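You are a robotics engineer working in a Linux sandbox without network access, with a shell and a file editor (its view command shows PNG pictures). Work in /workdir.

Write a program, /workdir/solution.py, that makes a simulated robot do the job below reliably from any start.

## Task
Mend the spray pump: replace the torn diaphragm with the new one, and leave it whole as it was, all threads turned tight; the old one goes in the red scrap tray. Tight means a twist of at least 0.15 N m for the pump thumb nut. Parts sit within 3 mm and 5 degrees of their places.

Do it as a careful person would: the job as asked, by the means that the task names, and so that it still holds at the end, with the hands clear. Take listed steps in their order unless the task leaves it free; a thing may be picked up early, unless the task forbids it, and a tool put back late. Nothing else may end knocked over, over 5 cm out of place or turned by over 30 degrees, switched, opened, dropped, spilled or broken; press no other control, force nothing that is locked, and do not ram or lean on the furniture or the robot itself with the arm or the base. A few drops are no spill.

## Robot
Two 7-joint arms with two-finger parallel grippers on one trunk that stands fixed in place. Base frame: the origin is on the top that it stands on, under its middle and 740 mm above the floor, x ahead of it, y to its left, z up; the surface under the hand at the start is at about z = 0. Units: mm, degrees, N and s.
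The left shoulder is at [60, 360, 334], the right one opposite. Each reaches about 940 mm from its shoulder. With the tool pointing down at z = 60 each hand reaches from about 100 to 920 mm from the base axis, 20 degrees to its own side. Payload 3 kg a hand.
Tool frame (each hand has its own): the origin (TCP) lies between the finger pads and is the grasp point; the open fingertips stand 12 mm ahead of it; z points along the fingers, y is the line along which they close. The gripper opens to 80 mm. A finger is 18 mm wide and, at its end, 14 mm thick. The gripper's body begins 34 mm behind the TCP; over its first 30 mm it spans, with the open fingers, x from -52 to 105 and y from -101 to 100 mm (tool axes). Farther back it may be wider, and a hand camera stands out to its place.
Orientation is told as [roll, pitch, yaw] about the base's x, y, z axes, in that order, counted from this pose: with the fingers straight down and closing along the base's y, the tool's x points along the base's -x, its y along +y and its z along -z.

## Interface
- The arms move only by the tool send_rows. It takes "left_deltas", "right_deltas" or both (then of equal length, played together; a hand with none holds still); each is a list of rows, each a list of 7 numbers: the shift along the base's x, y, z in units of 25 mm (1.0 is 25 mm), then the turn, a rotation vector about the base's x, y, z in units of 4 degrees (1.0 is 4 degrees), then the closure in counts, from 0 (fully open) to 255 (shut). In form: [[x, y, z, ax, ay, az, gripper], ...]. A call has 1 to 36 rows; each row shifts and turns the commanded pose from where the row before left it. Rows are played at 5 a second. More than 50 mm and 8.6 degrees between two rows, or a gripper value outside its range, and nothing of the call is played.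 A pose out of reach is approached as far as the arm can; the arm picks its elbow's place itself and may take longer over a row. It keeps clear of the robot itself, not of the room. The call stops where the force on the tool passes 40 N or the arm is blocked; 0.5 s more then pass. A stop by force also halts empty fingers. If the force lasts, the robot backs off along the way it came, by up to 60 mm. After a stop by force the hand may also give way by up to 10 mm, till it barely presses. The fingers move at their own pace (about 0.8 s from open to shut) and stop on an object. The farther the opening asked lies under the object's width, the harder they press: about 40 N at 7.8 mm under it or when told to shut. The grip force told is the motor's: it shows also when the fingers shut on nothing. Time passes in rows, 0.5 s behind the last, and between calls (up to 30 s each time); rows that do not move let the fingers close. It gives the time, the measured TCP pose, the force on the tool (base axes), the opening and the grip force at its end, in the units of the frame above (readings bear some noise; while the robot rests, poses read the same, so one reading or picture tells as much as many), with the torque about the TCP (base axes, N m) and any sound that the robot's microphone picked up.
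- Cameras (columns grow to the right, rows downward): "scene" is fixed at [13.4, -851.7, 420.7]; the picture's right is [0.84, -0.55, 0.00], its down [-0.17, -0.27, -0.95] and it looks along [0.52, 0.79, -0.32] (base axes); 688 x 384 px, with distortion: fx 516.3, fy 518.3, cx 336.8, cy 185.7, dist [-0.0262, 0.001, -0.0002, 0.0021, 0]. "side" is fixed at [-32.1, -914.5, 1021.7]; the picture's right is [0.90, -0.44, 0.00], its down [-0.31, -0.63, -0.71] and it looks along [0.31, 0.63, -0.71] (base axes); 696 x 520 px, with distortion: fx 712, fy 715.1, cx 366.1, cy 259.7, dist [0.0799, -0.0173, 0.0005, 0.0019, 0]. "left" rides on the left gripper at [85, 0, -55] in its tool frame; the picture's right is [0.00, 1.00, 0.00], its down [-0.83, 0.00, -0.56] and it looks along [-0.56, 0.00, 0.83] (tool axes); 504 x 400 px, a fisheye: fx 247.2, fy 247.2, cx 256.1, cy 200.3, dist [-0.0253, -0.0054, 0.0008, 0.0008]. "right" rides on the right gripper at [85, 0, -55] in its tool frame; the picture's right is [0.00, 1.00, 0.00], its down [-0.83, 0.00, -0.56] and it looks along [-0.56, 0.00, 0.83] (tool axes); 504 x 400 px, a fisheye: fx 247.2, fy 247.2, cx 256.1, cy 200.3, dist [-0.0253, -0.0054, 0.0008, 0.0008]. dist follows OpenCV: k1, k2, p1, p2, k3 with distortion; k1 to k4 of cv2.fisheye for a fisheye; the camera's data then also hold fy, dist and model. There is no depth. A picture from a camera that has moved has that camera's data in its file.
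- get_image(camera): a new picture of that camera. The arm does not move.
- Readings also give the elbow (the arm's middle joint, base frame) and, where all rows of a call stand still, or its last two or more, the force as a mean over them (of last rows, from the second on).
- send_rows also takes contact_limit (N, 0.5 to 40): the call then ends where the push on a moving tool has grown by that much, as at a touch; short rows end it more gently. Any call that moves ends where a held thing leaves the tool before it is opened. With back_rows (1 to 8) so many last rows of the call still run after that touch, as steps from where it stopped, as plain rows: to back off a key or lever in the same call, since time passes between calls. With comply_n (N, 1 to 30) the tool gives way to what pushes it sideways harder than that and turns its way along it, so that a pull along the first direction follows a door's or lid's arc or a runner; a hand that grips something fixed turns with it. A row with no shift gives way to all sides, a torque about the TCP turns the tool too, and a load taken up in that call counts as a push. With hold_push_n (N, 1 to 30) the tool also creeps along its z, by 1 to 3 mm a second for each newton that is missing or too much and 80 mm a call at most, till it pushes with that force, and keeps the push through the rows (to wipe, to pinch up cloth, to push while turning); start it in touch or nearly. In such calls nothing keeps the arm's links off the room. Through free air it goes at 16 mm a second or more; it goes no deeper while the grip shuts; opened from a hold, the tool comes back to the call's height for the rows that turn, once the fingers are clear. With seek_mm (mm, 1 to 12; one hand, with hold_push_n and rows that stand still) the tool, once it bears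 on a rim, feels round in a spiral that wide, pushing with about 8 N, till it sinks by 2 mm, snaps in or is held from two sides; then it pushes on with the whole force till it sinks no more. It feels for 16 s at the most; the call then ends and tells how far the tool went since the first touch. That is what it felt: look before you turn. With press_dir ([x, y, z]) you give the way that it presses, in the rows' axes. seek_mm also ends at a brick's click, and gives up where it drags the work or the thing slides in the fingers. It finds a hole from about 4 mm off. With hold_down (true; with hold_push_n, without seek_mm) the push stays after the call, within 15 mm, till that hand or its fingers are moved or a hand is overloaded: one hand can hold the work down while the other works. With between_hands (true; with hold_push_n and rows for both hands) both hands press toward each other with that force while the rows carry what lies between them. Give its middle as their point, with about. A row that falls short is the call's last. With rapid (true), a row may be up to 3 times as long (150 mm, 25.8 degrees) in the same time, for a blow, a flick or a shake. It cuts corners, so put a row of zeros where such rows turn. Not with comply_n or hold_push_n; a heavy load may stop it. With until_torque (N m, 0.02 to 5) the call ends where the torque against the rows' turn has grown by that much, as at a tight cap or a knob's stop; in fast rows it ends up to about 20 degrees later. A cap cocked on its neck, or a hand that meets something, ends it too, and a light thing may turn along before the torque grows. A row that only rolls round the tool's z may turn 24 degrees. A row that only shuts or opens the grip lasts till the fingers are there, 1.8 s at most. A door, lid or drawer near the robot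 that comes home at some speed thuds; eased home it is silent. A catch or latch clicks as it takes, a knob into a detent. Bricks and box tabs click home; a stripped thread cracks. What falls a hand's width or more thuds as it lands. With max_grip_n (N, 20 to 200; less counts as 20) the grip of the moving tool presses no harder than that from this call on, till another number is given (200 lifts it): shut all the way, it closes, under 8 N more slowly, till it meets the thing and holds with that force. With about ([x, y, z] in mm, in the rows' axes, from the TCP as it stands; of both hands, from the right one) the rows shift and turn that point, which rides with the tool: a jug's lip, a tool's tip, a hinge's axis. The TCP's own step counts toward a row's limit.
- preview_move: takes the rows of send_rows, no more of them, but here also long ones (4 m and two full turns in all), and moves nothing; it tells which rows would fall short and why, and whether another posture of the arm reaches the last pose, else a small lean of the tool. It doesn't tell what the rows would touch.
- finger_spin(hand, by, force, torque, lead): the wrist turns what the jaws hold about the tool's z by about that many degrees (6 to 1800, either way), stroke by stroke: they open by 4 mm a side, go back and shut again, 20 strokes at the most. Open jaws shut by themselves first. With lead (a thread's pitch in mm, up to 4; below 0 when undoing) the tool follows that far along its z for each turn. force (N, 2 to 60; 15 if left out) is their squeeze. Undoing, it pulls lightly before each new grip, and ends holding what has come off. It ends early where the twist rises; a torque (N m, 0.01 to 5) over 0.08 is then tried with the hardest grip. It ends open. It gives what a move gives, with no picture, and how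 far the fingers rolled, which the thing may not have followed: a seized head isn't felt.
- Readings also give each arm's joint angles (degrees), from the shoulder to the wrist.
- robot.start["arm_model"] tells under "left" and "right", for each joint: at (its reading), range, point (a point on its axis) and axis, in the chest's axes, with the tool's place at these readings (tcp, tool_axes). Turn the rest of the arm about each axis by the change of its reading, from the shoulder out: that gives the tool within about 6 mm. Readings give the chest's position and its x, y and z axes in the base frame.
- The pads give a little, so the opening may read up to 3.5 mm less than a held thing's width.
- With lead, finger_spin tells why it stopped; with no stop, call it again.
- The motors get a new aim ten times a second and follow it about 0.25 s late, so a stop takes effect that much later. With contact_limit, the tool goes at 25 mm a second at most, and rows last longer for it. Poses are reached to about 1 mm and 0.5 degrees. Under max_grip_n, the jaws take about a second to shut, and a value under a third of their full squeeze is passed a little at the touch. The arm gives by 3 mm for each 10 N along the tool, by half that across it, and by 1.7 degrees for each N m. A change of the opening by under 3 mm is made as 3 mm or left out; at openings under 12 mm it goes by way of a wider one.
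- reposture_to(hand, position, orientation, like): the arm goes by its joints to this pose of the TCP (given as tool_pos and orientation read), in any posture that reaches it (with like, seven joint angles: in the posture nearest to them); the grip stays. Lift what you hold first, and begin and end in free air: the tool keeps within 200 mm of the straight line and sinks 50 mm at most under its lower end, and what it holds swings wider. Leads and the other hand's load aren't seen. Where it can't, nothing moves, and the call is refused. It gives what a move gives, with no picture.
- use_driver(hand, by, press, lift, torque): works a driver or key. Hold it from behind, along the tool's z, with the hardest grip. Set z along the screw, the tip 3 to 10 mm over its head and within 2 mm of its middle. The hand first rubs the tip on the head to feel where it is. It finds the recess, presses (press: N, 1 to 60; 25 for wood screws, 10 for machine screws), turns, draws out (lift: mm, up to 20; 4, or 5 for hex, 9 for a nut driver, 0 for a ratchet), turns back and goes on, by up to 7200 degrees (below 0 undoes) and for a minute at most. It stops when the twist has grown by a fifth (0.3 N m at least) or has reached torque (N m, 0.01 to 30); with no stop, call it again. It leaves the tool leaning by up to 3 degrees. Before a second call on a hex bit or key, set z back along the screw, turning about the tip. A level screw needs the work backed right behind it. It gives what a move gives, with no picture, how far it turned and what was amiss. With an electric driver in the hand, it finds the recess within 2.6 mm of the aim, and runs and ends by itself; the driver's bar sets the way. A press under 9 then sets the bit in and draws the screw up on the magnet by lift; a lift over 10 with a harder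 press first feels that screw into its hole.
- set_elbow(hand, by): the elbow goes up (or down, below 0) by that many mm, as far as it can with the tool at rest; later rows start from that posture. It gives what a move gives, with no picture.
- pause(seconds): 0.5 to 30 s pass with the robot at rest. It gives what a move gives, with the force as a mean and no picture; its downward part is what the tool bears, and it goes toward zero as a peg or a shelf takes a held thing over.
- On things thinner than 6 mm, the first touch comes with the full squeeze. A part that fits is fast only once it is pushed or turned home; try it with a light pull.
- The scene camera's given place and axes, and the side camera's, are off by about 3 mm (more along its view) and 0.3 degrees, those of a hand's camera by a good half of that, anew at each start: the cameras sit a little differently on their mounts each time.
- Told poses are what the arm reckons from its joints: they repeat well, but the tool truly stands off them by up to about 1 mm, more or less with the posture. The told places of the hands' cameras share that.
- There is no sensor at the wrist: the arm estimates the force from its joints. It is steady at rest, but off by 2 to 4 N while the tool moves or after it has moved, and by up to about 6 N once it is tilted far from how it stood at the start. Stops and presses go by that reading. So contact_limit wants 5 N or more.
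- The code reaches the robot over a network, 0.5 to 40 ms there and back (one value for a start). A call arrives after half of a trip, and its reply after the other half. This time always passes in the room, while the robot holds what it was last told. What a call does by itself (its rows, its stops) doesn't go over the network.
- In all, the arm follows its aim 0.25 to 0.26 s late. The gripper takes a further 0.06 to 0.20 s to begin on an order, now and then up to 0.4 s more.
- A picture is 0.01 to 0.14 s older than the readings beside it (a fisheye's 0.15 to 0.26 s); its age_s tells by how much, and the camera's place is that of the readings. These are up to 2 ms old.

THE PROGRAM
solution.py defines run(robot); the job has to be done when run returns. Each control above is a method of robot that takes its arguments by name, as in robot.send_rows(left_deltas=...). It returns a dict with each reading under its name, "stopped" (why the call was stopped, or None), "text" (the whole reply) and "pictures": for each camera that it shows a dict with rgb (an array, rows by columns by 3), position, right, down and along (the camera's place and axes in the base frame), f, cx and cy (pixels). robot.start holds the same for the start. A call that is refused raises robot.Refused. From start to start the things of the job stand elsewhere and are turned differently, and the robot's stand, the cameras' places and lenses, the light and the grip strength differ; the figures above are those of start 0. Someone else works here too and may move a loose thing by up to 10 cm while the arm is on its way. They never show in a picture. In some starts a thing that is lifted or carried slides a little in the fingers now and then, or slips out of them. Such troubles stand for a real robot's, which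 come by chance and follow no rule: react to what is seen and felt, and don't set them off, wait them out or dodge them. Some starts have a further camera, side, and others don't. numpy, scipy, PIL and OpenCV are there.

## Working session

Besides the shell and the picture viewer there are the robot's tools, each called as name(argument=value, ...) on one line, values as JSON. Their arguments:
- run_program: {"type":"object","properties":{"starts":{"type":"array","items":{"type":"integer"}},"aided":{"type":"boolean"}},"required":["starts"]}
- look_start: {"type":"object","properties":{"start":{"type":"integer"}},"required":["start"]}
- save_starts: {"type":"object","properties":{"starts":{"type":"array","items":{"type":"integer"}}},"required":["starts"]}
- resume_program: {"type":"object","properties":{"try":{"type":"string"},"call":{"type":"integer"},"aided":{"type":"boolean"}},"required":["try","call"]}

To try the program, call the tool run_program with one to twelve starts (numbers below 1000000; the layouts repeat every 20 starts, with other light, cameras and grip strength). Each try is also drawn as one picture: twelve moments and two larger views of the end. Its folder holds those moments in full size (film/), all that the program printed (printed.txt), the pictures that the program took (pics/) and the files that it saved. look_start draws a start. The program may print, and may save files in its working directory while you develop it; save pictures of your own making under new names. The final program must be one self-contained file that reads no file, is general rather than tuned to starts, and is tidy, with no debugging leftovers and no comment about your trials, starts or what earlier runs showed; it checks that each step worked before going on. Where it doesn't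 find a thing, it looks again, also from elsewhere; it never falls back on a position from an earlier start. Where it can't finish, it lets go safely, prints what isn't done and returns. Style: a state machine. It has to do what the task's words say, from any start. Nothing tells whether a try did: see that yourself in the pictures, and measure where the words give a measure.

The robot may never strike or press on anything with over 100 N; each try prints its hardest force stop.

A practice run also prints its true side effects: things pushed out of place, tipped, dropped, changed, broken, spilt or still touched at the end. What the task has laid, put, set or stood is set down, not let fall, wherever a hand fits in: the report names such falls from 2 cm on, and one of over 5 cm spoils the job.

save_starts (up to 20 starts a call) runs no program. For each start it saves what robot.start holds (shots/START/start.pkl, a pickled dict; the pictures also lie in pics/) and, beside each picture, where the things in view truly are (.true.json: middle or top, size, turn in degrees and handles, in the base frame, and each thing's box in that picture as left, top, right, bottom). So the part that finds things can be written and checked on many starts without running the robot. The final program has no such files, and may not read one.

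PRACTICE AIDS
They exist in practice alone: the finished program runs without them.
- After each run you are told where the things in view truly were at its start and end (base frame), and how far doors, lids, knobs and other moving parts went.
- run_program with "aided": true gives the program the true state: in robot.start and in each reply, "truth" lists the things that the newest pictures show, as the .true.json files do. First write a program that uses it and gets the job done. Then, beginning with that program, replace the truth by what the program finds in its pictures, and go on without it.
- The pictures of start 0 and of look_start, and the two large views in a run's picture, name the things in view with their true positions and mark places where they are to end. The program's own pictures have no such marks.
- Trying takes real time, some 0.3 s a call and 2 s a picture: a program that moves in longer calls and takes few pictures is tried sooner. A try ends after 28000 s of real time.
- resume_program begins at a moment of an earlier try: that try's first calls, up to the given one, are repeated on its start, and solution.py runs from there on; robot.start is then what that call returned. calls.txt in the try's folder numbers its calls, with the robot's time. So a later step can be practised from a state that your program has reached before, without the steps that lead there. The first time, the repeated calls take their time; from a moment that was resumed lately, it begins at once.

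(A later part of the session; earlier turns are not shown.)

View /workdir/v/scene0.png

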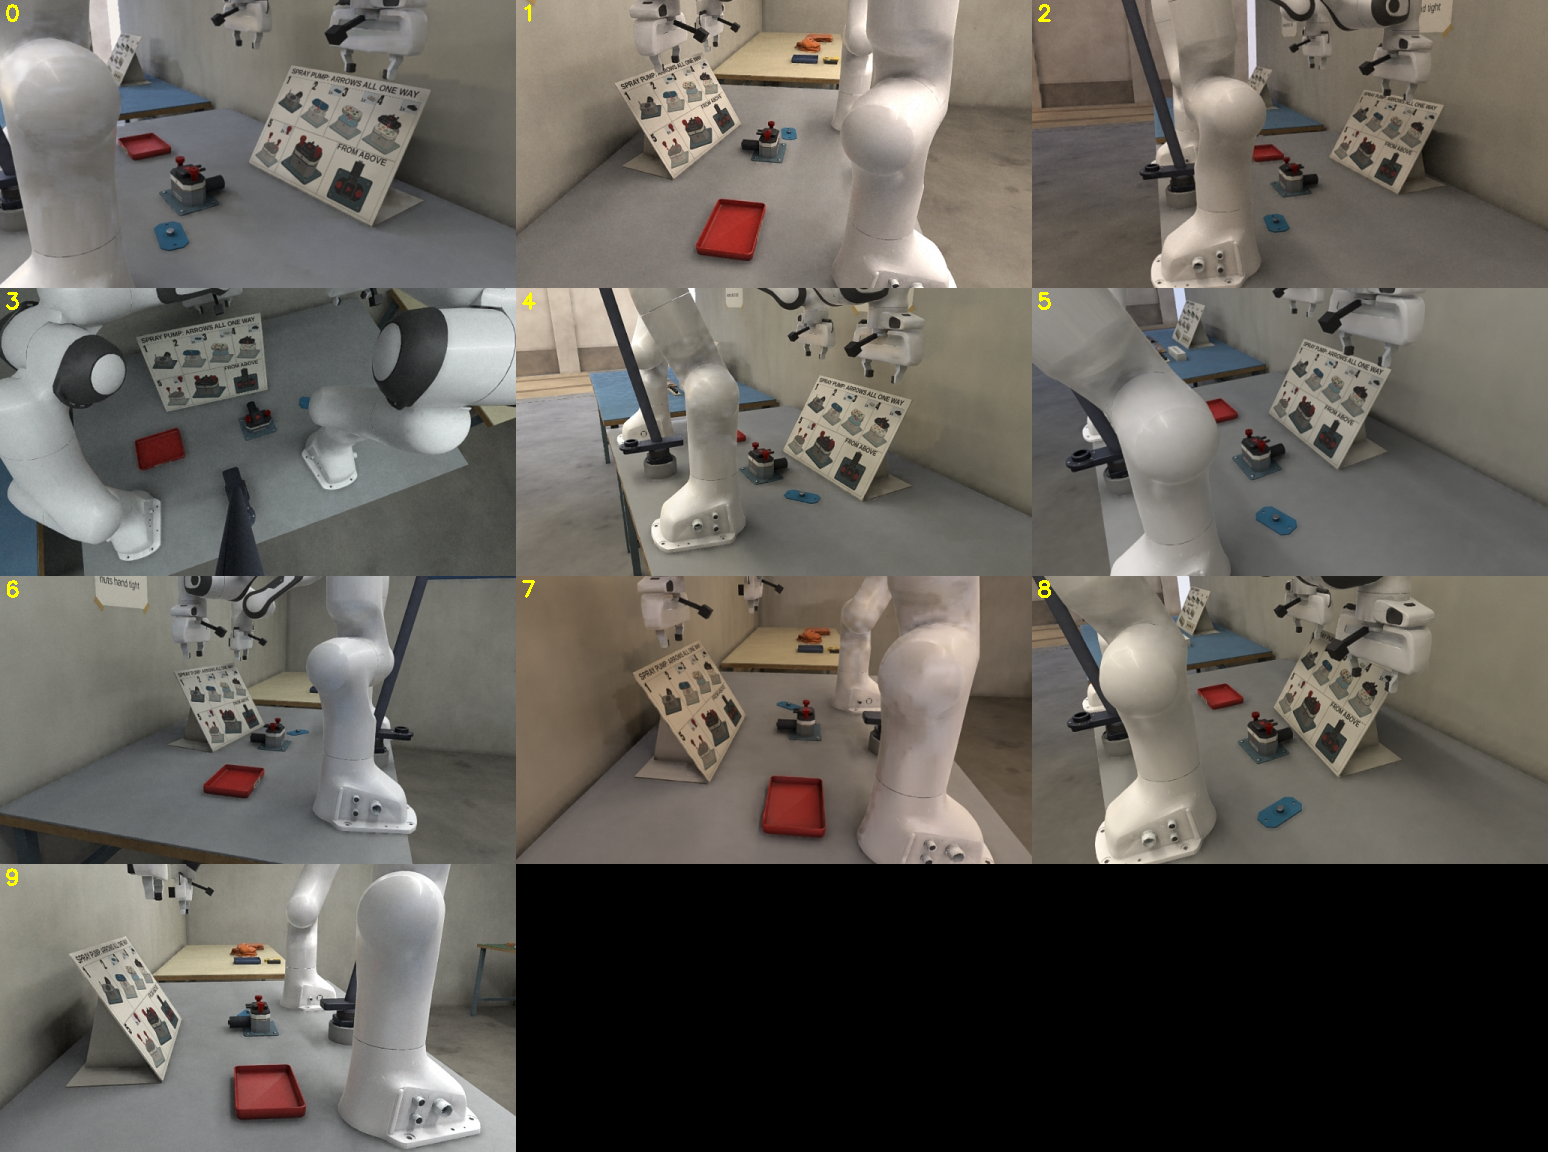

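View /workdir/v/scene1.png

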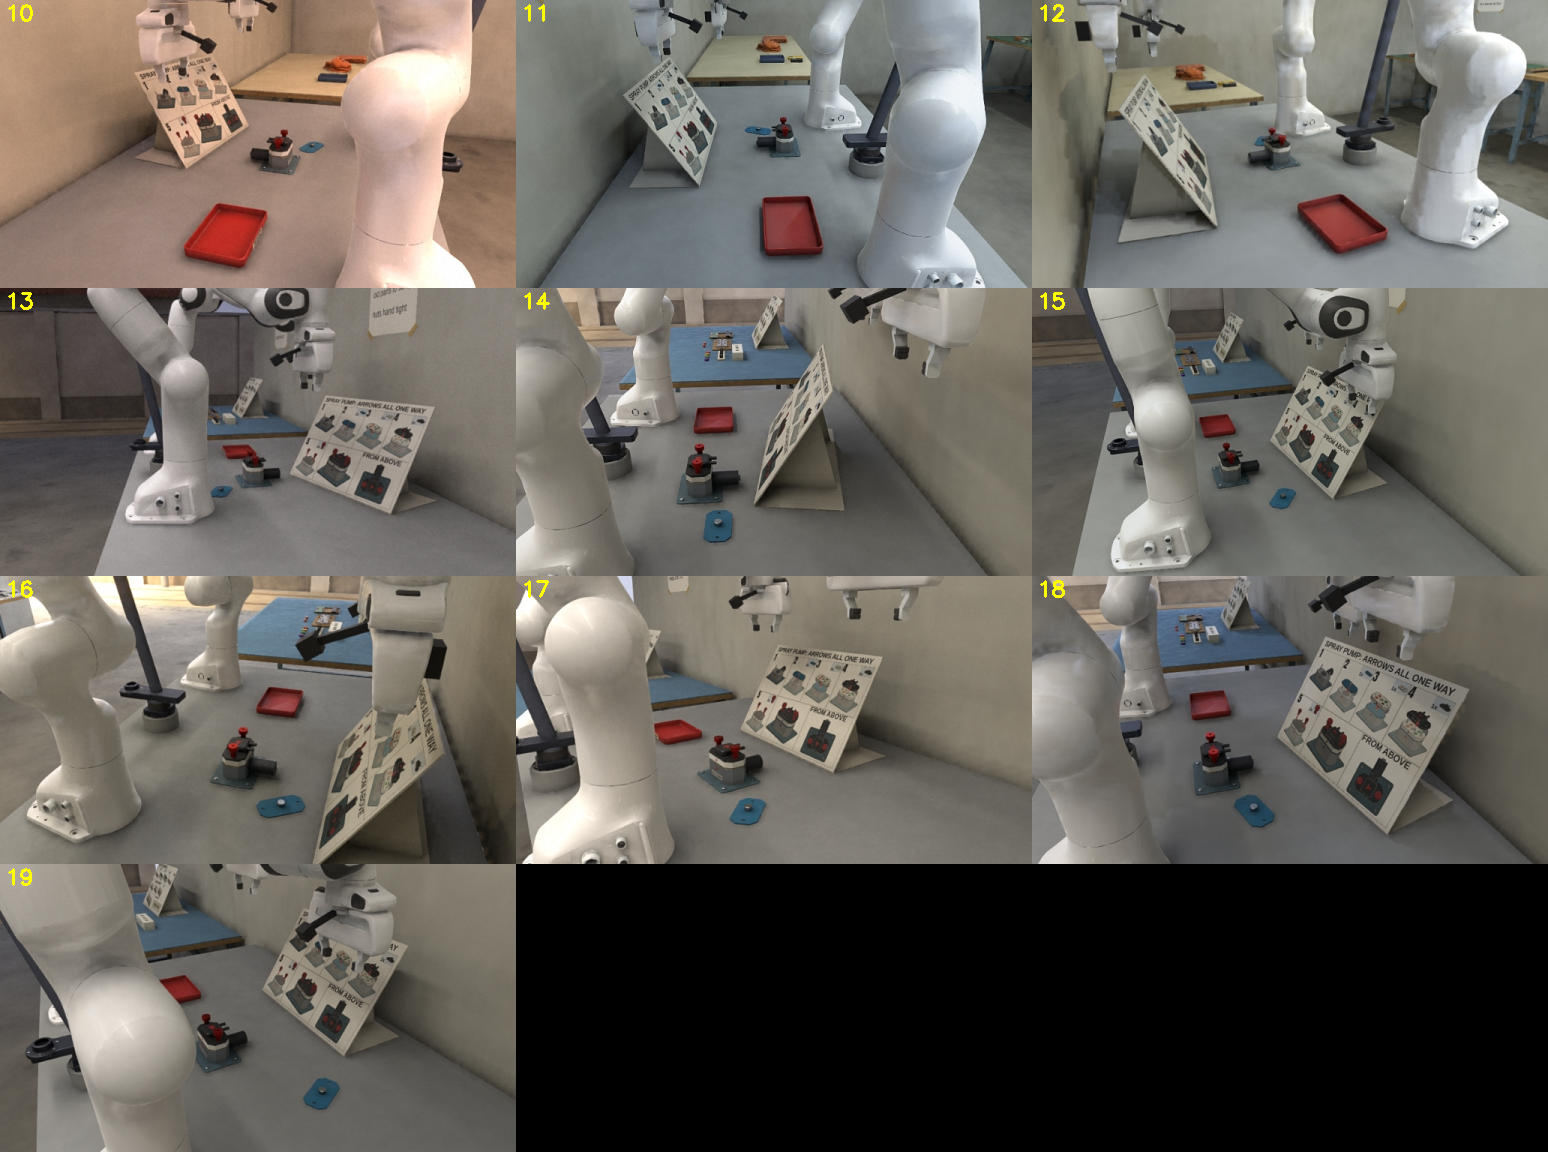

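```bash
cd /workdir; cat > lib.py <<'E'
import numpy as np, cv2, pickle
from scipy.spatial.transform import Rotation as Rot
R0=np.diag([-1.,1.,-1.])
def rpy(r,p,y): return Rot.from_euler('xyz',[r,p,y],degrees=True).as_matrix()@R0
class Arm:
    def __init__(s,robot,name,state):
        s.robot=robot;s.name=name;s.state=state;s.grip=0
    @property
    def pos(s): return np.array(s.state['r'][s.name+'_tool_pos'],float)
    @property
    def R(s): return rpy(*s.state['r'][s.name+'_orientation'])
    def send(s,rows,**kw):
        r=s.robot.send_rows(**{s.name+'_deltas':[[float(v) for v in x] for x in rows]},**kw)
        s.state['r']=r
        if r['stopped']: print('STOP',r['stopped'])
        return r
    def move(s,p,R=None,step=30,turn=7,grip=None,**kw):
        if grip is not None: s.grip=grip
        d=np.array(p,float)-s.pos
        w=np.zeros(3) if R is None else Rot.from_matrix(R@s.R.T).as_rotvec(degrees=True)
        n=int(max(1,np.ceil(np.linalg.norm(d)/step),np.ceil(np.linalg.norm(w)/turn)))
        rows=[list(d/n/25)+list(w/n/4)+[s.grip]]*n
        for i in range(0,n,36):
            r=s.send(rows[i:i+36],**kw)
            if r['stopped']: break
        return r
    def pic(s,name):
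        r=s.robot.get_image(camera=s.name)
        p=r['pictures'][s.name]
        pickle.dump((p,s.pos,s.R),open(name+'.pkl','wb'))
        cv2.imwrite(name+'.png',p['rgb'][...,::-1])
        return p
E
cat lib.py > solution.py; cat >> solution.py <<'E'
def run(robot):
    st={'r':robot.start}
    A=Arm(robot,'right',st); L=Arm(robot,'left',st)
    L.move([450,350,350])
    A.move([480,-300,380])
    r=A.move([500,-200,300],rpy(0,-20,0)); print(r['text'], list(r['pictures']))
    A.pic('leaf0')
    A.move([560,-150,230],rpy(0,-20,0));A.pic('leaf1')
    A.move([560,-300,230],rpy(0,-20,0));A.pic('leaf2')
    A.move([520,-320,130],rpy(0,-20,0));A.pic('leaf3')
    A.move([520,-140,150],rpy(0,-20,0));A.pic('leaf4')
    A.move([400,-100,250],rpy(0,0,0));A.pic('p0')
    r=A.move([330,-100,130],rpy(0,0,0));A.pic('p1'); print(r['text'])
    A.move([380,-100,120],rpy(0,0,0));A.pic('p2')
    A.move([330,-100,130],rpy(0,0,60));A.pic('p3')
    r=A.move([330,-100,130],rpy(0,0,90));A.pic('p4'); print(r['text'])
    A.move([330,-100,130],rpy(0,0,0))
    r=A.move([330,-100,130],rpy(0,0,-90));A.pic('p5'); print(r['text'])
    A.move([330,-100,130],rpy(0,0,0))
    r=A.move([237,-223,130],rpy(0,0,0));A.pic('d0'); print(r['text'])
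    r=A.move([257,-223,40],rpy(0,0,0));A.pic('d1'); print(r['text'])
    r=A.move([257,-223,150],rpy(0,0,0))
    r=A.move([350,100,150],rpy(0,0,0));print(r['text'])
    r=A.move([350,280,150],rpy(0,0,45));A.pic('t0');print(r['text'])
E
```

```text
(no output)
```

run_program(starts=[0])

```text
start 0: the program ran to its end; ended at 40 s after 34 calls; force stops 0; side effects: none; picture: runs/002_start0/film.png
truly, at the start (base frame, mm): new diaphragm middle [237.0, -223.0, 7.0], turned -100.0 degrees; valve plate middle [330.0, -100.0, 51.0], turned -90.0 degrees; pump head middle [336.0, -100.0, 67.0], turned -90.0 degrees; pump thumb nut middle [330.0, -62.0, 76.0], turned -90.0 degrees; pump thumb nut middle [330.0, -138.0, 76.0], turned -90.0 degrees; torn diaphragm middle [330.0, -100.0, 48.0], turned -90.0 degrees; red scrap tray top [350.0, 280.0, 4.0], turned -90.0 degrees; pump leaflet middle [670.0, -202.0, 133.0], turned -87.0 degrees
truly, at the end (base frame, mm): new diaphragm middle [237.0, -223.0, 7.0], turned -100.0 degrees; valve plate middle [330.0, -100.0, 51.0], turned -90.0 degrees; pump head middle [336.0, -100.0, 67.0], turned -90.0 degrees; pump thumb nut middle [330.0, -62.0, 76.0], turned -90.0 degrees; pump thumb nut middle [330.0, -138.0, 76.0], turned -90.0 degrees; torn diaphragm middle [330.0, -100.0, 48.0], turned -90.0 degrees; red scrap tray top [350.0, 280.0, 4.0], turned -90.0 degrees; scrap tray middle [350.0, 280.0, 11.0], turned -90.0 degrees
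d as far as the arm can: row 5 (row 5: joint 4 at its end (1 is at the shoulder); short by 13.0 mm and 0.0 degrees)
right joints allow a turn about the tool's z of: [120.0, -200.0]
chest position: [-0.2, 0.1, 334.0]
chest axes: [[1.0, -0.0001, 0.0], [0.0001, 1.0, 0.0], [0.0, 0.0, 1.0]]
t: 33.6
left_tool_pos: [450.5, 349.9, 350.0]
left_orientation: [-0.1, 0.0, -0.1]
left_ft_force: [0.2, -1.2, -1.2]
left_ft_torque: [0.1, -0.14, 0.05]
left_opening: 80.0
left_grip_force: 0.0
left_joint angles: [8.7, -28.8, -6.6, 144.5, -3.5, 64.2, 4.3]
left_elbow: [-17.9, 382.2, 650.0]
right_tool_pos: [257.2, -223.0, 40.6]
right_orientation: [0.0, 0.1, -0.3]
right_ft_force: [-0.1, 0.5, 0.5]
right_ft_torque: [0.17, -0.13, 0.05]
right_opening: 80.0
right_grip_force: 0.0
right_joint angles: [-32.2, -57.3, 108.4, 172.0, 103.2, 55.1, -22.7]
right_elbow: [-134.9, -144.2, 483.0]
right joints allow a turn about the tool's z of: [140.0, -190.0]
chest position: [-0.2, 0.1, 334.0]
chest axes: [[1.0, 0.0, 0.0], [0.0, 1.0, 0.0], [0.0, 0.0, 1.0]]
t: 37.6
left_tool_pos: [450.3, 349.9, 350.0]
left_orientation: [-0.1, 0.0, -0.1]
left_ft_force: [0.5, -1.5, -1.2]
left_ft_torque: [0.1, -0.08, -0.01]
left_opening: 80.0
left_grip_force: 0.0
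left_joint angles: [8.7, -28.8, -6.6, 144.5, -3.5, 64.2, 4.3]
left_elbow: [-17.9, 382.2, 650.0]
right_tool_pos: [349.5, 99.9, 149.1]
right_orientation: [-0.2, -0.1, 0.1]
right_ft_force: [-0.6, 0.4, -0.4]
right_ft_torque: [0.1, -0.12, -0.1]
right_opening: 80.0
right_grip_force: 0.2
right_joint angles: [-50.0, -52.4, 103.5, 123.7, 62.0, 60.4, 18.3]
right_elbow: [-46.9, -107.8, 512.1]
right joints allow a turn about the tool's z of: [20.0, -250.0]
chest position: [-0.2, 0.1, 334.0]
chest axes: [[1.0, 0.0, 0.0], [0.0, 1.0, 0.0], [0.0, 0.0, 1.0]]
t: 39.5
left_tool_pos: [450.3, 349.9, 350.0]
left_orientation: [0.0, 0.0, -0.1]
left_ft_force: [0.3, -1.5, -1.3]
left_ft_torque: [0.11, -0.11, 0.0]
left_opening: 80.0
left_grip_force: 0.1
left_joint angles: [8.7, -28.8, -6.6, 144.5, -3.5, 64.2, 4.3]
left_elbow: [-17.9, 382.2, 650.0]
right_tool_pos: [350.2, 280.1, 149.8]
right_orientation: [0.1, 0.1, 44.9]
right_ft_force: [-0.2, 1.8, -0.9]
right_ft_torque: [-0.13, -0.07, 0.0]
right_opening: 80.0
right_grip_force: 0.0
right_joint angles: [-71.7, -58.1, 120.9, 86.2, 52.7, 66.5, -5.7]
right_elbow: [35.9, -62.1, 465.1]
right joints allow a turn about the tool's z of: [10.0, -220.0]
chest position: [-0.2, 0.1, 334.0]
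chest axes: [[1.0, 0.0, 0.0], [0.0, 1.0, 0.0], [0.0, 0.0, 1.0]]
```

```bash
cd /workdir; ls -R runs/002_start0 | head -80; cat runs/002_start0/calls.txt | head -50; grep -n -i -E "STOP|short|right_tool_pos|right_joint|picture" runs/002_start0/printed.txt; cat > mont.py <<'E'
import sys,cv2,numpy as np
out=sys.argv[1];sc=float(sys.argv[2]);nc=int(sys.argv[3]);fs=sys.argv[4:]
ims=[]
for f in fs:
    rot=f.endswith('@')
    im=cv2.imread(f.rstrip('@'))
    if rot: im=im[::-1,::-1].copy()
    im=cv2.resize(im,None,fx=sc,fy=sc,interpolation=cv2.INTER_CUBIC if sc>1 else cv2.INTER_AREA)
    cv2.putText(im,f.split('/')[-1],(5,18),0,0.55,(0,255,255),1)
    ims.append(im)
h=max(i.shape[0] for i in ims);w=max(i.shape[1] for i in ims)
ims=[cv2.copyMakeBorder(i,0,h-i.shape[0],0,w-i.shape[1],0) for i in ims]
while len(ims)%nc: ims.append(np.zeros_like(ims[0]))
cv2.imwrite(out,np.vstack([np.hstack(ims[i:i+nc]) for i in range(0,len(ims),nc)]))
E
D=runs/002_start0; python3 mont.py v/a.png 1.6 2 $D/leaf{1,2,3,4}.png@;  python3 mont.py v/b.png 1.6 2 $D/p{1,2,4,5}.png
```

```text
runs/002_start0:
calls.txt
d0.pkl
d0.png
d1.pkl
d1.png
film
film.png
leaf0.pkl
leaf0.png
leaf1.pkl
leaf1.png
leaf2.pkl
leaf2.png
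leaf3.pkl
leaf3.png
leaf4.pkl
leaf4.png
p0.pkl
p0.png
p1.pkl
p1.png
p2.pkl
p2.png
p3.pkl
p3.png
p4.pkl
p4.png
p5.pkl
p5.png
pics
printed.txt
solution.py
t0.pkl
t0.png

runs/002_start0/film:
00_0s.png
01_6s.png
02_6s.png
03_12s.png
04_19s.png
05_19s.png
06_27s.png
07_27s.png
08_32s.png
09_38s.png
10_38s.png
11_40s.png

runs/002_start0/pics:
000_left.json
000_left.png
000_right.json
000_right.png
000_scene.json
000_scene.png
000_side.json
000_side.png
005_right.json
005_right.png
007_right.json
007_right.png
009_right.json
009_right.png
011_right.json
011_right.png
014_right.json
014_right.png
016_right.json
016_right.png
018_right.json
018_right.png
020_right.json
020_right.png
023_right.json
023_right.png
025_right.json
025_right.png
029_right.json
1 2.6 s send_rows
2 4.3 s send_rows
3 5.8 s send_rows
4 5.8 s get_image
5 7.2 s send_rows
6 7.2 s get_image
7 8.7 s send_rows
8 8.7 s get_image
9 10.1 s send_rows
10 10.1 s get_image
11 12.0 s send_rows
12 12.0 s get_image
13 13.9 s send_rows
14 13.9 s get_image
15 15.4 s send_rows
16 15.4 s get_image
17 16.4 s send_rows
18 16.4 s get_image
19 18.7 s send_rows
20 18.8 s get_image
21 20.4 s send_rows
22 20.4 s get_image
23 23.6 s send_rows
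24 26.8 s send_rows
25 26.8 s get_image
26 30.2 s send_rows
27 32.2 s send_rows
28 32.2 s get_image
29 33.6 s send_rows
30 33.7 s get_image
31 34.7 s send_rows
32 37.6 s send_rows
33 39.5 s send_rows
34 39.5 s get_image
10:right_tool_pos: [499.8, -200.0, 300.5]
16:right_joint angles: [5.8, -19.6, 15.6, 150.2, -3.5, 30.1, 24.0]
30:right_tool_pos: [330.1, -100.2, 130.0]
36:right_joint angles: [27.4, -4.8, 17.3, 161.0, 3.4, 23.3, 41.6]
50:right_tool_pos: [330.1, -99.8, 129.9]
56:right_joint angles: [29.9, -4.7, 14.7, 160.9, 2.2, 23.7, -47.3]
70:right_tool_pos: [330.3, -100.4, 129.8]
76:right_joint angles: [-18.6, -10.1, 67.3, 160.0, 21.9, 25.8, 118.0]
90:right_tool_pos: [260.7, -192.0, 128.8]
96:right_joint angles: [-15.4, -70.7, 84.0, 173.8, 82.0, 71.2, -9.0]
98:right hand out of reach, approached as far as the arm can: row 5 (row 5: joint 4 at its end (1 is at the shoulder); short by 13.0 mm and 0.0 degrees)
111:right_tool_pos: [257.2, -223.0, 40.6]
117:right_joint angles: [-32.2, -57.3, 108.4, 172.0, 103.2, 55.1, -22.7]
131:right_tool_pos: [349.5, 99.9, 149.1]
137:right_joint angles: [-50.0, -52.4, 103.5, 123.7, 62.0, 60.4, 18.3]
151:right_tool_pos: [350.2, 280.1, 149.8]
157:right_joint angles: [-71.7, -58.1, 120.9, 86.2, 52.7, 66.5, -5.7]
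```

View /workdir/v/a.png

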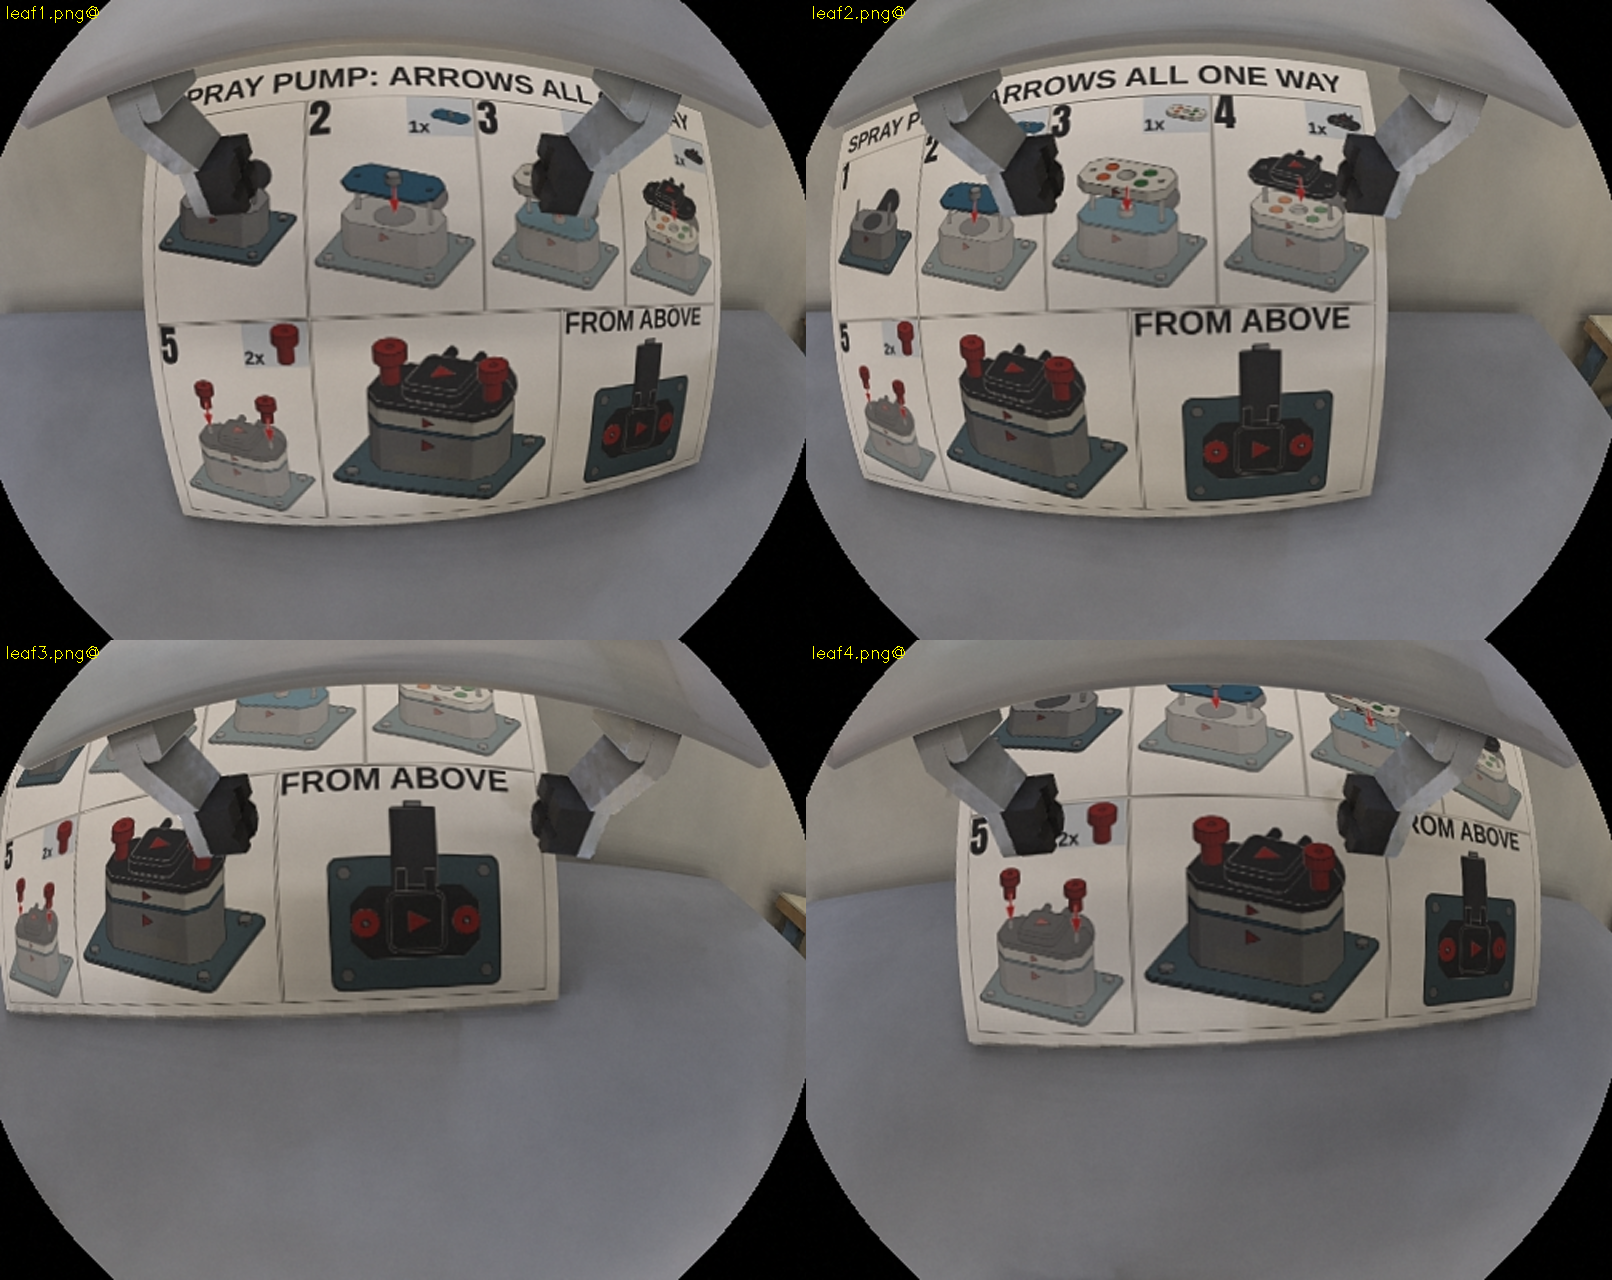

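View /workdir/v/b.png

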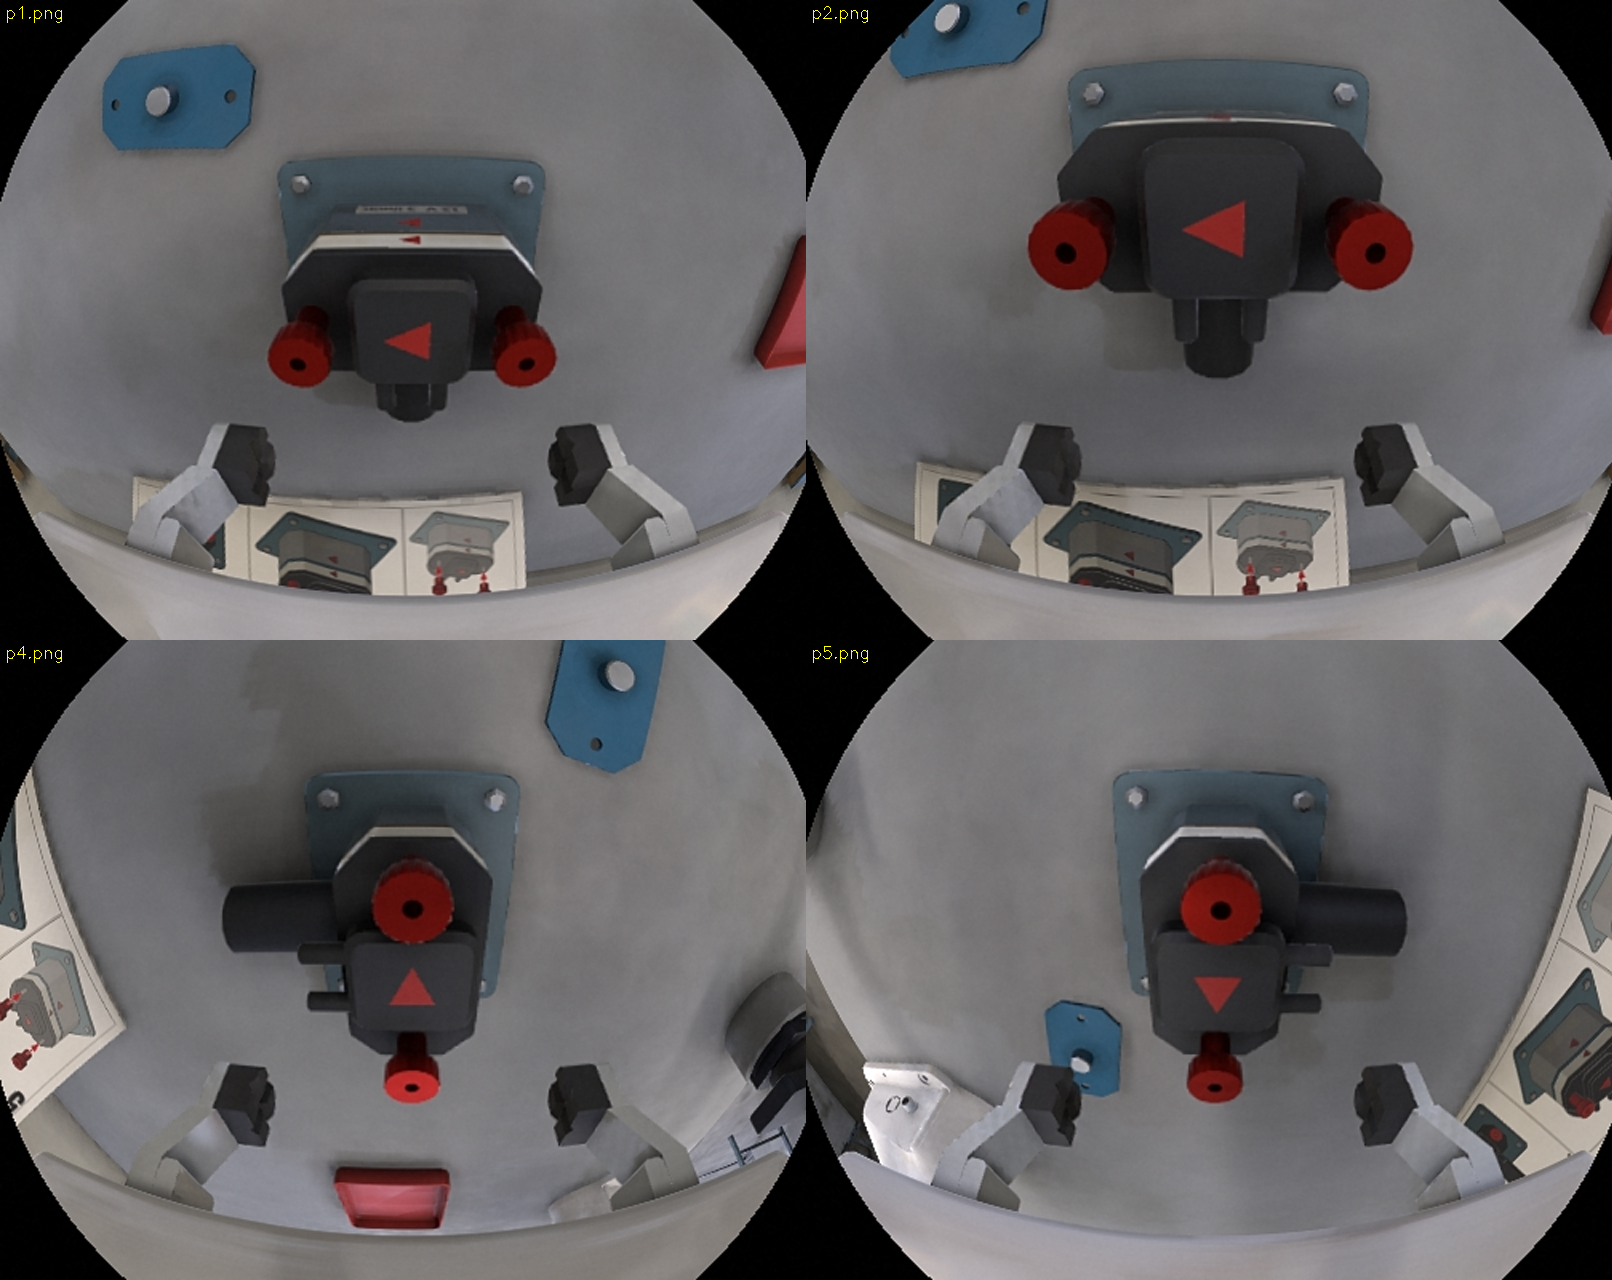

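```bash
cd /workdir; D=runs/002_start0; python3 mont.py v/a.png 1.5 2 $D/d0.png $D/d1.png $D/t0.png $D/p0.png; sed -n 1,22p $D/printed.txt
```

```text
t: 5.8
left_tool_pos: [450.4, 350.0, 350.0]
left_orientation: [-0.1, 0.0, -0.1]
left_ft_force: [0.7, -2.3, -1.7]
left_ft_torque: [0.23, -0.06, 0.15]
left_opening: 80.0
left_grip_force: 0.1
left_joint angles: [8.7, -28.8, -6.6, 144.5, -3.5, 64.2, 4.3]
left_elbow: [-17.9, 382.2, 650.0]
right_tool_pos: [499.8, -200.0, 300.5]
right_orientation: [0.1, -19.9, 0.2]
right_ft_force: [0.6, -1.4, 0.8]
right_ft_torque: [0.2, -0.02, 0.19]
right_opening: 80.0
right_grip_force: 0.1
right_joint angles: [5.8, -19.6, 15.6, 150.2, -3.5, 30.1, 24.0]
right_elbow: [27.1, -341.1, 657.9]
right joints allow a turn about the tool's z of: [140.0, -270.0]
chest position: [-0.2, 0.1, 334.0]
chest axes: [[1.0, 0.0, 0.0], [0.0, 1.0, 0.0], [0.0, 0.0, 1.0]] []
t: 15.4
left_tool_pos: [450.4, 349.9, 350.0]
```

View /workdir/v/a.png

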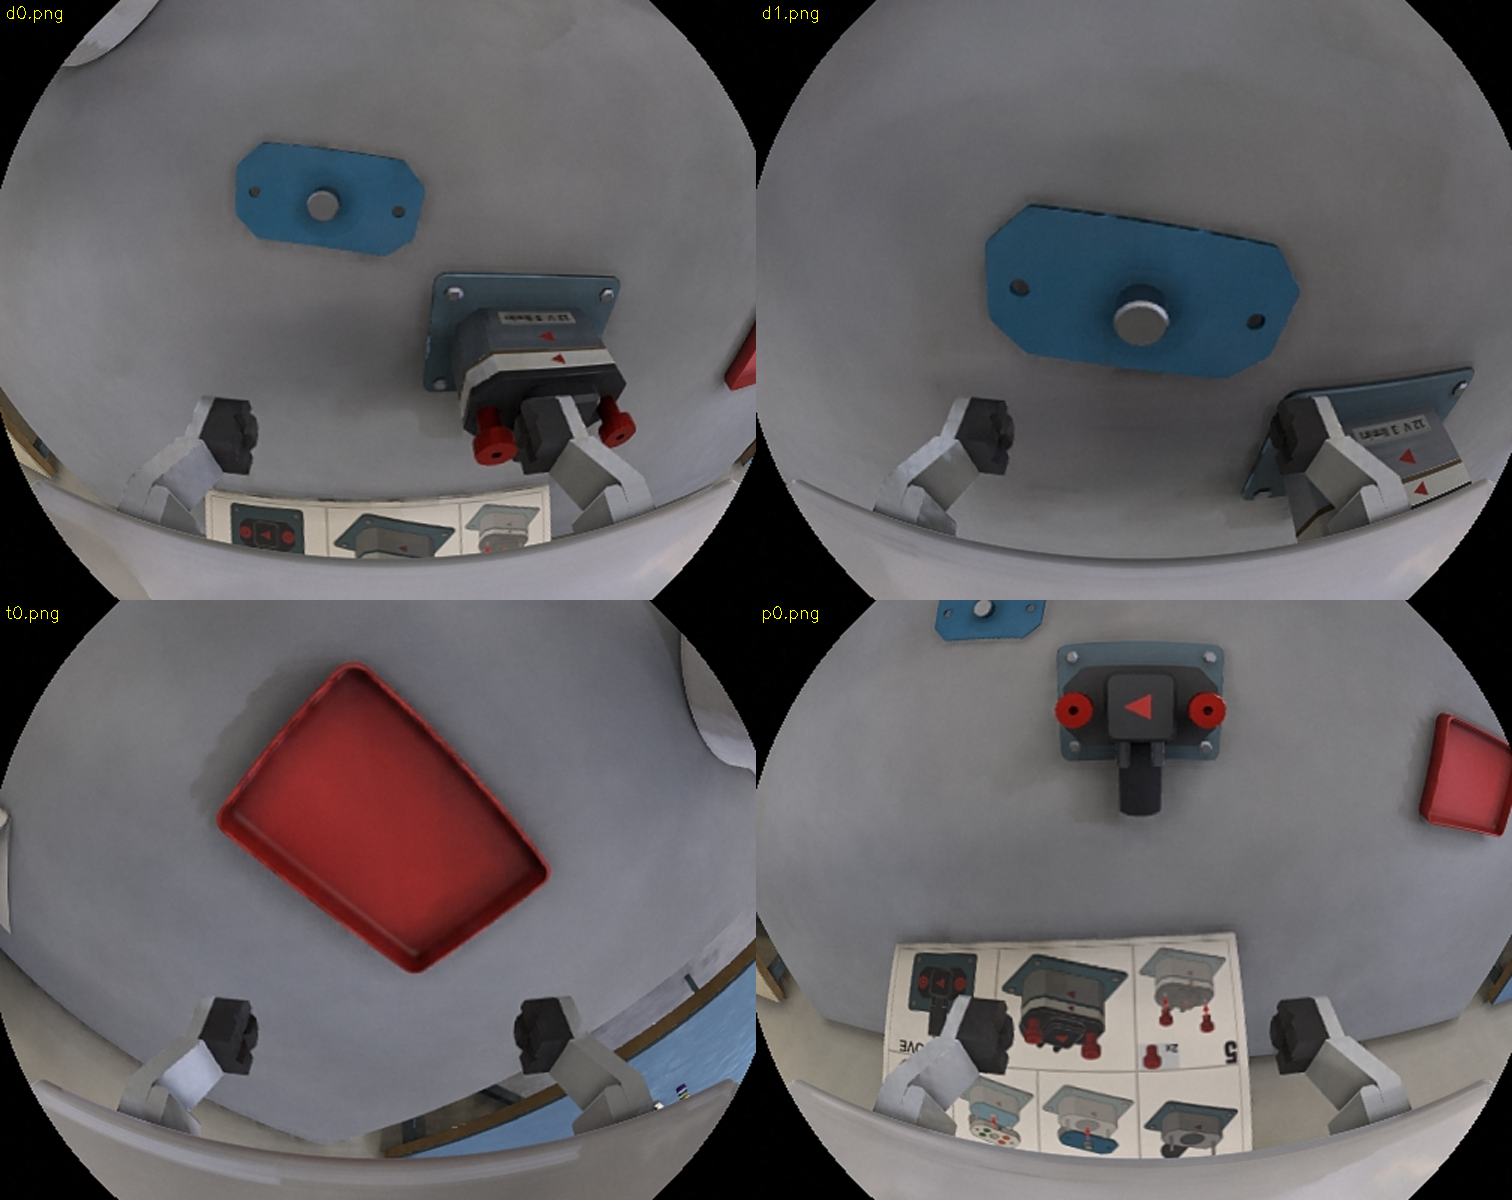

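View /workdir/runs/002_start0/film.png

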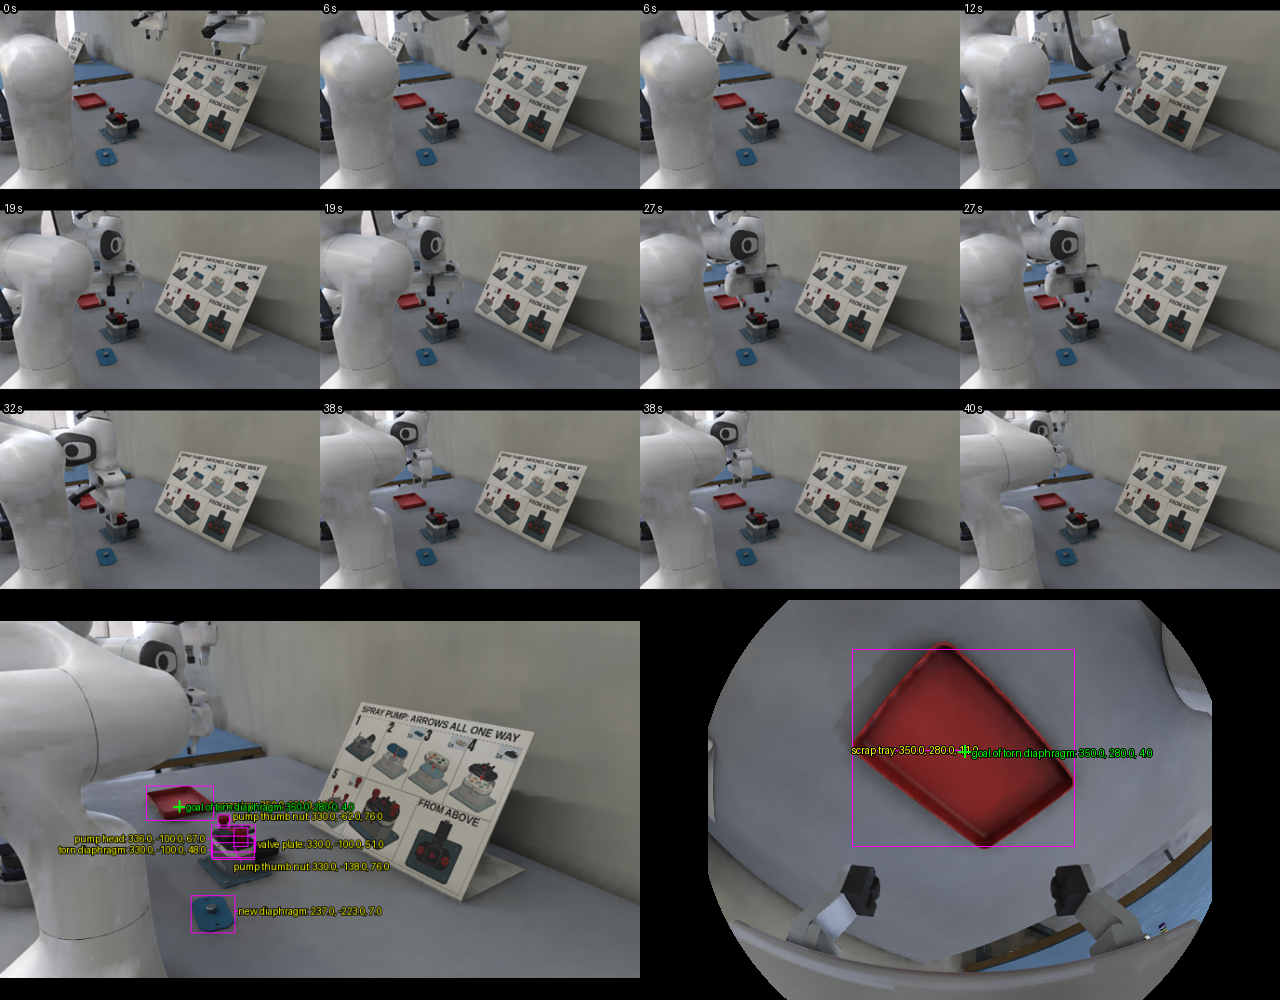

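```bash
cd /workdir; cat >> lib.py <<'E'
    def show(s,tag=''):
        r=s.state['r'];n=s.name
        extra=[l for l in r['text'].split('\n') if not l.startswith(('t:','left_','right_','chest','left joints','right joints'))]
        print(tag,'t',r['t'],r[n+'_tool_pos'],r[n+'_orientation'],'F',r[n+'_ft_force'],'T',r[n+'_ft_torque'],'op',r[n+'_opening'],'gf',r[n+'_grip_force'],'J',r[n+'_joint angles'],extra)
    def setgrip(s,mm,**kw):
        s.grip=float(np.clip((80-mm)/80*255,0,255))
        return s.send([[0]*6+[s.grip]]*2,**kw)
    def spin(s,**kw):
        r=s.robot.finger_spin(hand=s.name,**kw);s.state['r']=r;return r
E
cat lib.py > solution.py; cat >> solution.py <<'E'
def run(robot):
    st={'r':robot.start}
    A=Arm(robot,'right',st); L=Arm(robot,'left',st)
    A.move([450,-480,400])
    L.move([400,50,330])
    L.move([330,-100,160],rpy(0,0,-90));L.show('above');L.pic('a0')
    L.move([330,-62,120],rpy(0,0,-90))
    L.setgrip(40);L.show('g40')
    L.move([330,-62,91],rpy(0,0,-90),step=10,contact_limit=8);L.show('down');L.pic('a1')
    r=L.spin(by=-360,force=30,torque=1.0,lead=-1.0);L.show('spin');print(r.keys());L.pic('a2')
    r=L.spin(by=-720,force=30,lead=-1.0);L.show('spin');L.pic('a3')
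    r=L.spin(by=-720,force=30,lead=-1.0);L.show('spin');L.pic('a4')
E
```

```text
(no output)
```

run_program(starts=[0])

```text
start 0: the program ran to its end; ended at 177 s after 14 calls; force stops 0; side effects: none; picture: runs/003_start0/film.png
truly, at the start (base frame, mm): new diaphragm middle [237.0, -223.0, 7.0], turned -100.0 degrees; valve plate middle [330.0, -100.0, 51.0], turned -90.0 degrees; pump head middle [336.0, -100.0, 67.0], turned -90.0 degrees; pump thumb nut middle [330.0, -62.0, 76.0], turned -90.0 degrees; pump thumb nut middle [330.0, -138.0, 76.0], turned -90.0 degrees; torn diaphragm middle [330.0, -100.0, 48.0], turned -90.0 degrees; red scrap tray top [350.0, 280.0, 4.0], turned -90.0 degrees; pump leaflet middle [670.0, -202.0, 133.0], turned -87.0 degrees
truly, at the end (base frame, mm): new diaphragm middle [237.0, -223.0, 7.0], turned -100.0 degrees; valve plate middle [330.0, -100.0, 51.0], turned -90.0 degrees; pump head middle [336.0, -100.0, 67.0], turned -90.0 degrees; pump thumb nut middle [330.0, -62.0, 80.0], turned -94.0 degrees; pump thumb nut middle [330.0, -138.0, 76.0], turned -90.0 degrees; torn diaphragm middle [330.0, -100.0, 49.0], turned -90.0 degrees; scrap tray middle [350.0, 280.0, 11.0], turned -90.0 degrees; pump leaflet middle [670.0, -202.0, 133.0], turned -87.0 degrees
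above t 7.4 [329.3, -100.8, 160.8] [0.1, 0.3, -90.2] F [0.4, -0.7, -0.2] T [0.15, 0.02, 0.07] op 80.0 gf 0.0 J [38.2, 13.4, 21.3, 130.3, -8.4, 37.7, -24.5] []
g40 t 9.7 [330.0, -61.7, 120.1] [-0.2, -0.1, -90.0] F [0.2, -1.9, -0.2] T [0.12, -0.08, 0.06] op 40.0 gf 0.1 J [36.4, 14.4, 20.0, 137.3, -9.5, 29.5, -26.0] []
down t 11.4 [330.1, -62.1, 90.6] [-0.1, -0.1, -90.0] F [1.8, -2.6, -0.1] T [0.17, 0.03, 0.02] op 40.0 gf 0.1 J [37.7, 18.8, 18.1, 136.8, -12.8, 25.8, -23.6] []
spin t 48.2 [329.7, -62.1, 91.6] [0.6, 0.3, -89.8] F [0.4, -2.5, -1.6] T [0.21, -0.05, -0.09] op 33.2 gf 0.0 J [58.5, 17.6, -0.9, 137.1, -0.9, 25.3, -31.4] ['fingers rolled: -360.0', 'strokes: 4']
dict_keys(['stopped', 'text', 't', 'left_tool_pos', 'left_orientation', 'left_ft_force', 'left_mean force', 'left_ft_torque', 'left_opening', 'left_grip_force', 'left_joint angles', 'left_elbow', 'right_tool_pos', 'right_orientation', 'right_ft_force', 'right_mean force', 'right_ft_torque', 'right_opening', 'right_grip_force', 'right_joint angles', 'right_elbow', 'chest position', 'chest axes', 'fingers rolled', 'strokes', 'pictures'])
spin t 111.3 [329.8, -62.3, 93.7] [1.3, 0.4, -90.1] F [-0.7, -1.5, -0.7] T [0.01, -0.18, 0.11] op 34.1 gf 0.1 J [60.5, 17.2, -2.7, 137.3, -1.2, 25.1, -31.2] ['fingers rolled: -720.0', 'strokes: 6']
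spin t 177.3 [329.8, -62.7, 95.2] [1.7, 0.3, -89.4] F [0.3, -2.2, -0.9] T [0.21, 0.01, 0.01] op 34.1 gf 0.0 J [63.6, 17.1, -5.6, 137.5, 0.0, 24.9, -31.1] ['fingers rolled: -720.0', 'strokes: 6']
```

```bash
cd /workdir; D=runs/003_start0; python3 mont.py v/a.png 1.5 2 $D/a0.png $D/a1.png $D/a2.png $D/a4.png
```

```text
(no output)
```

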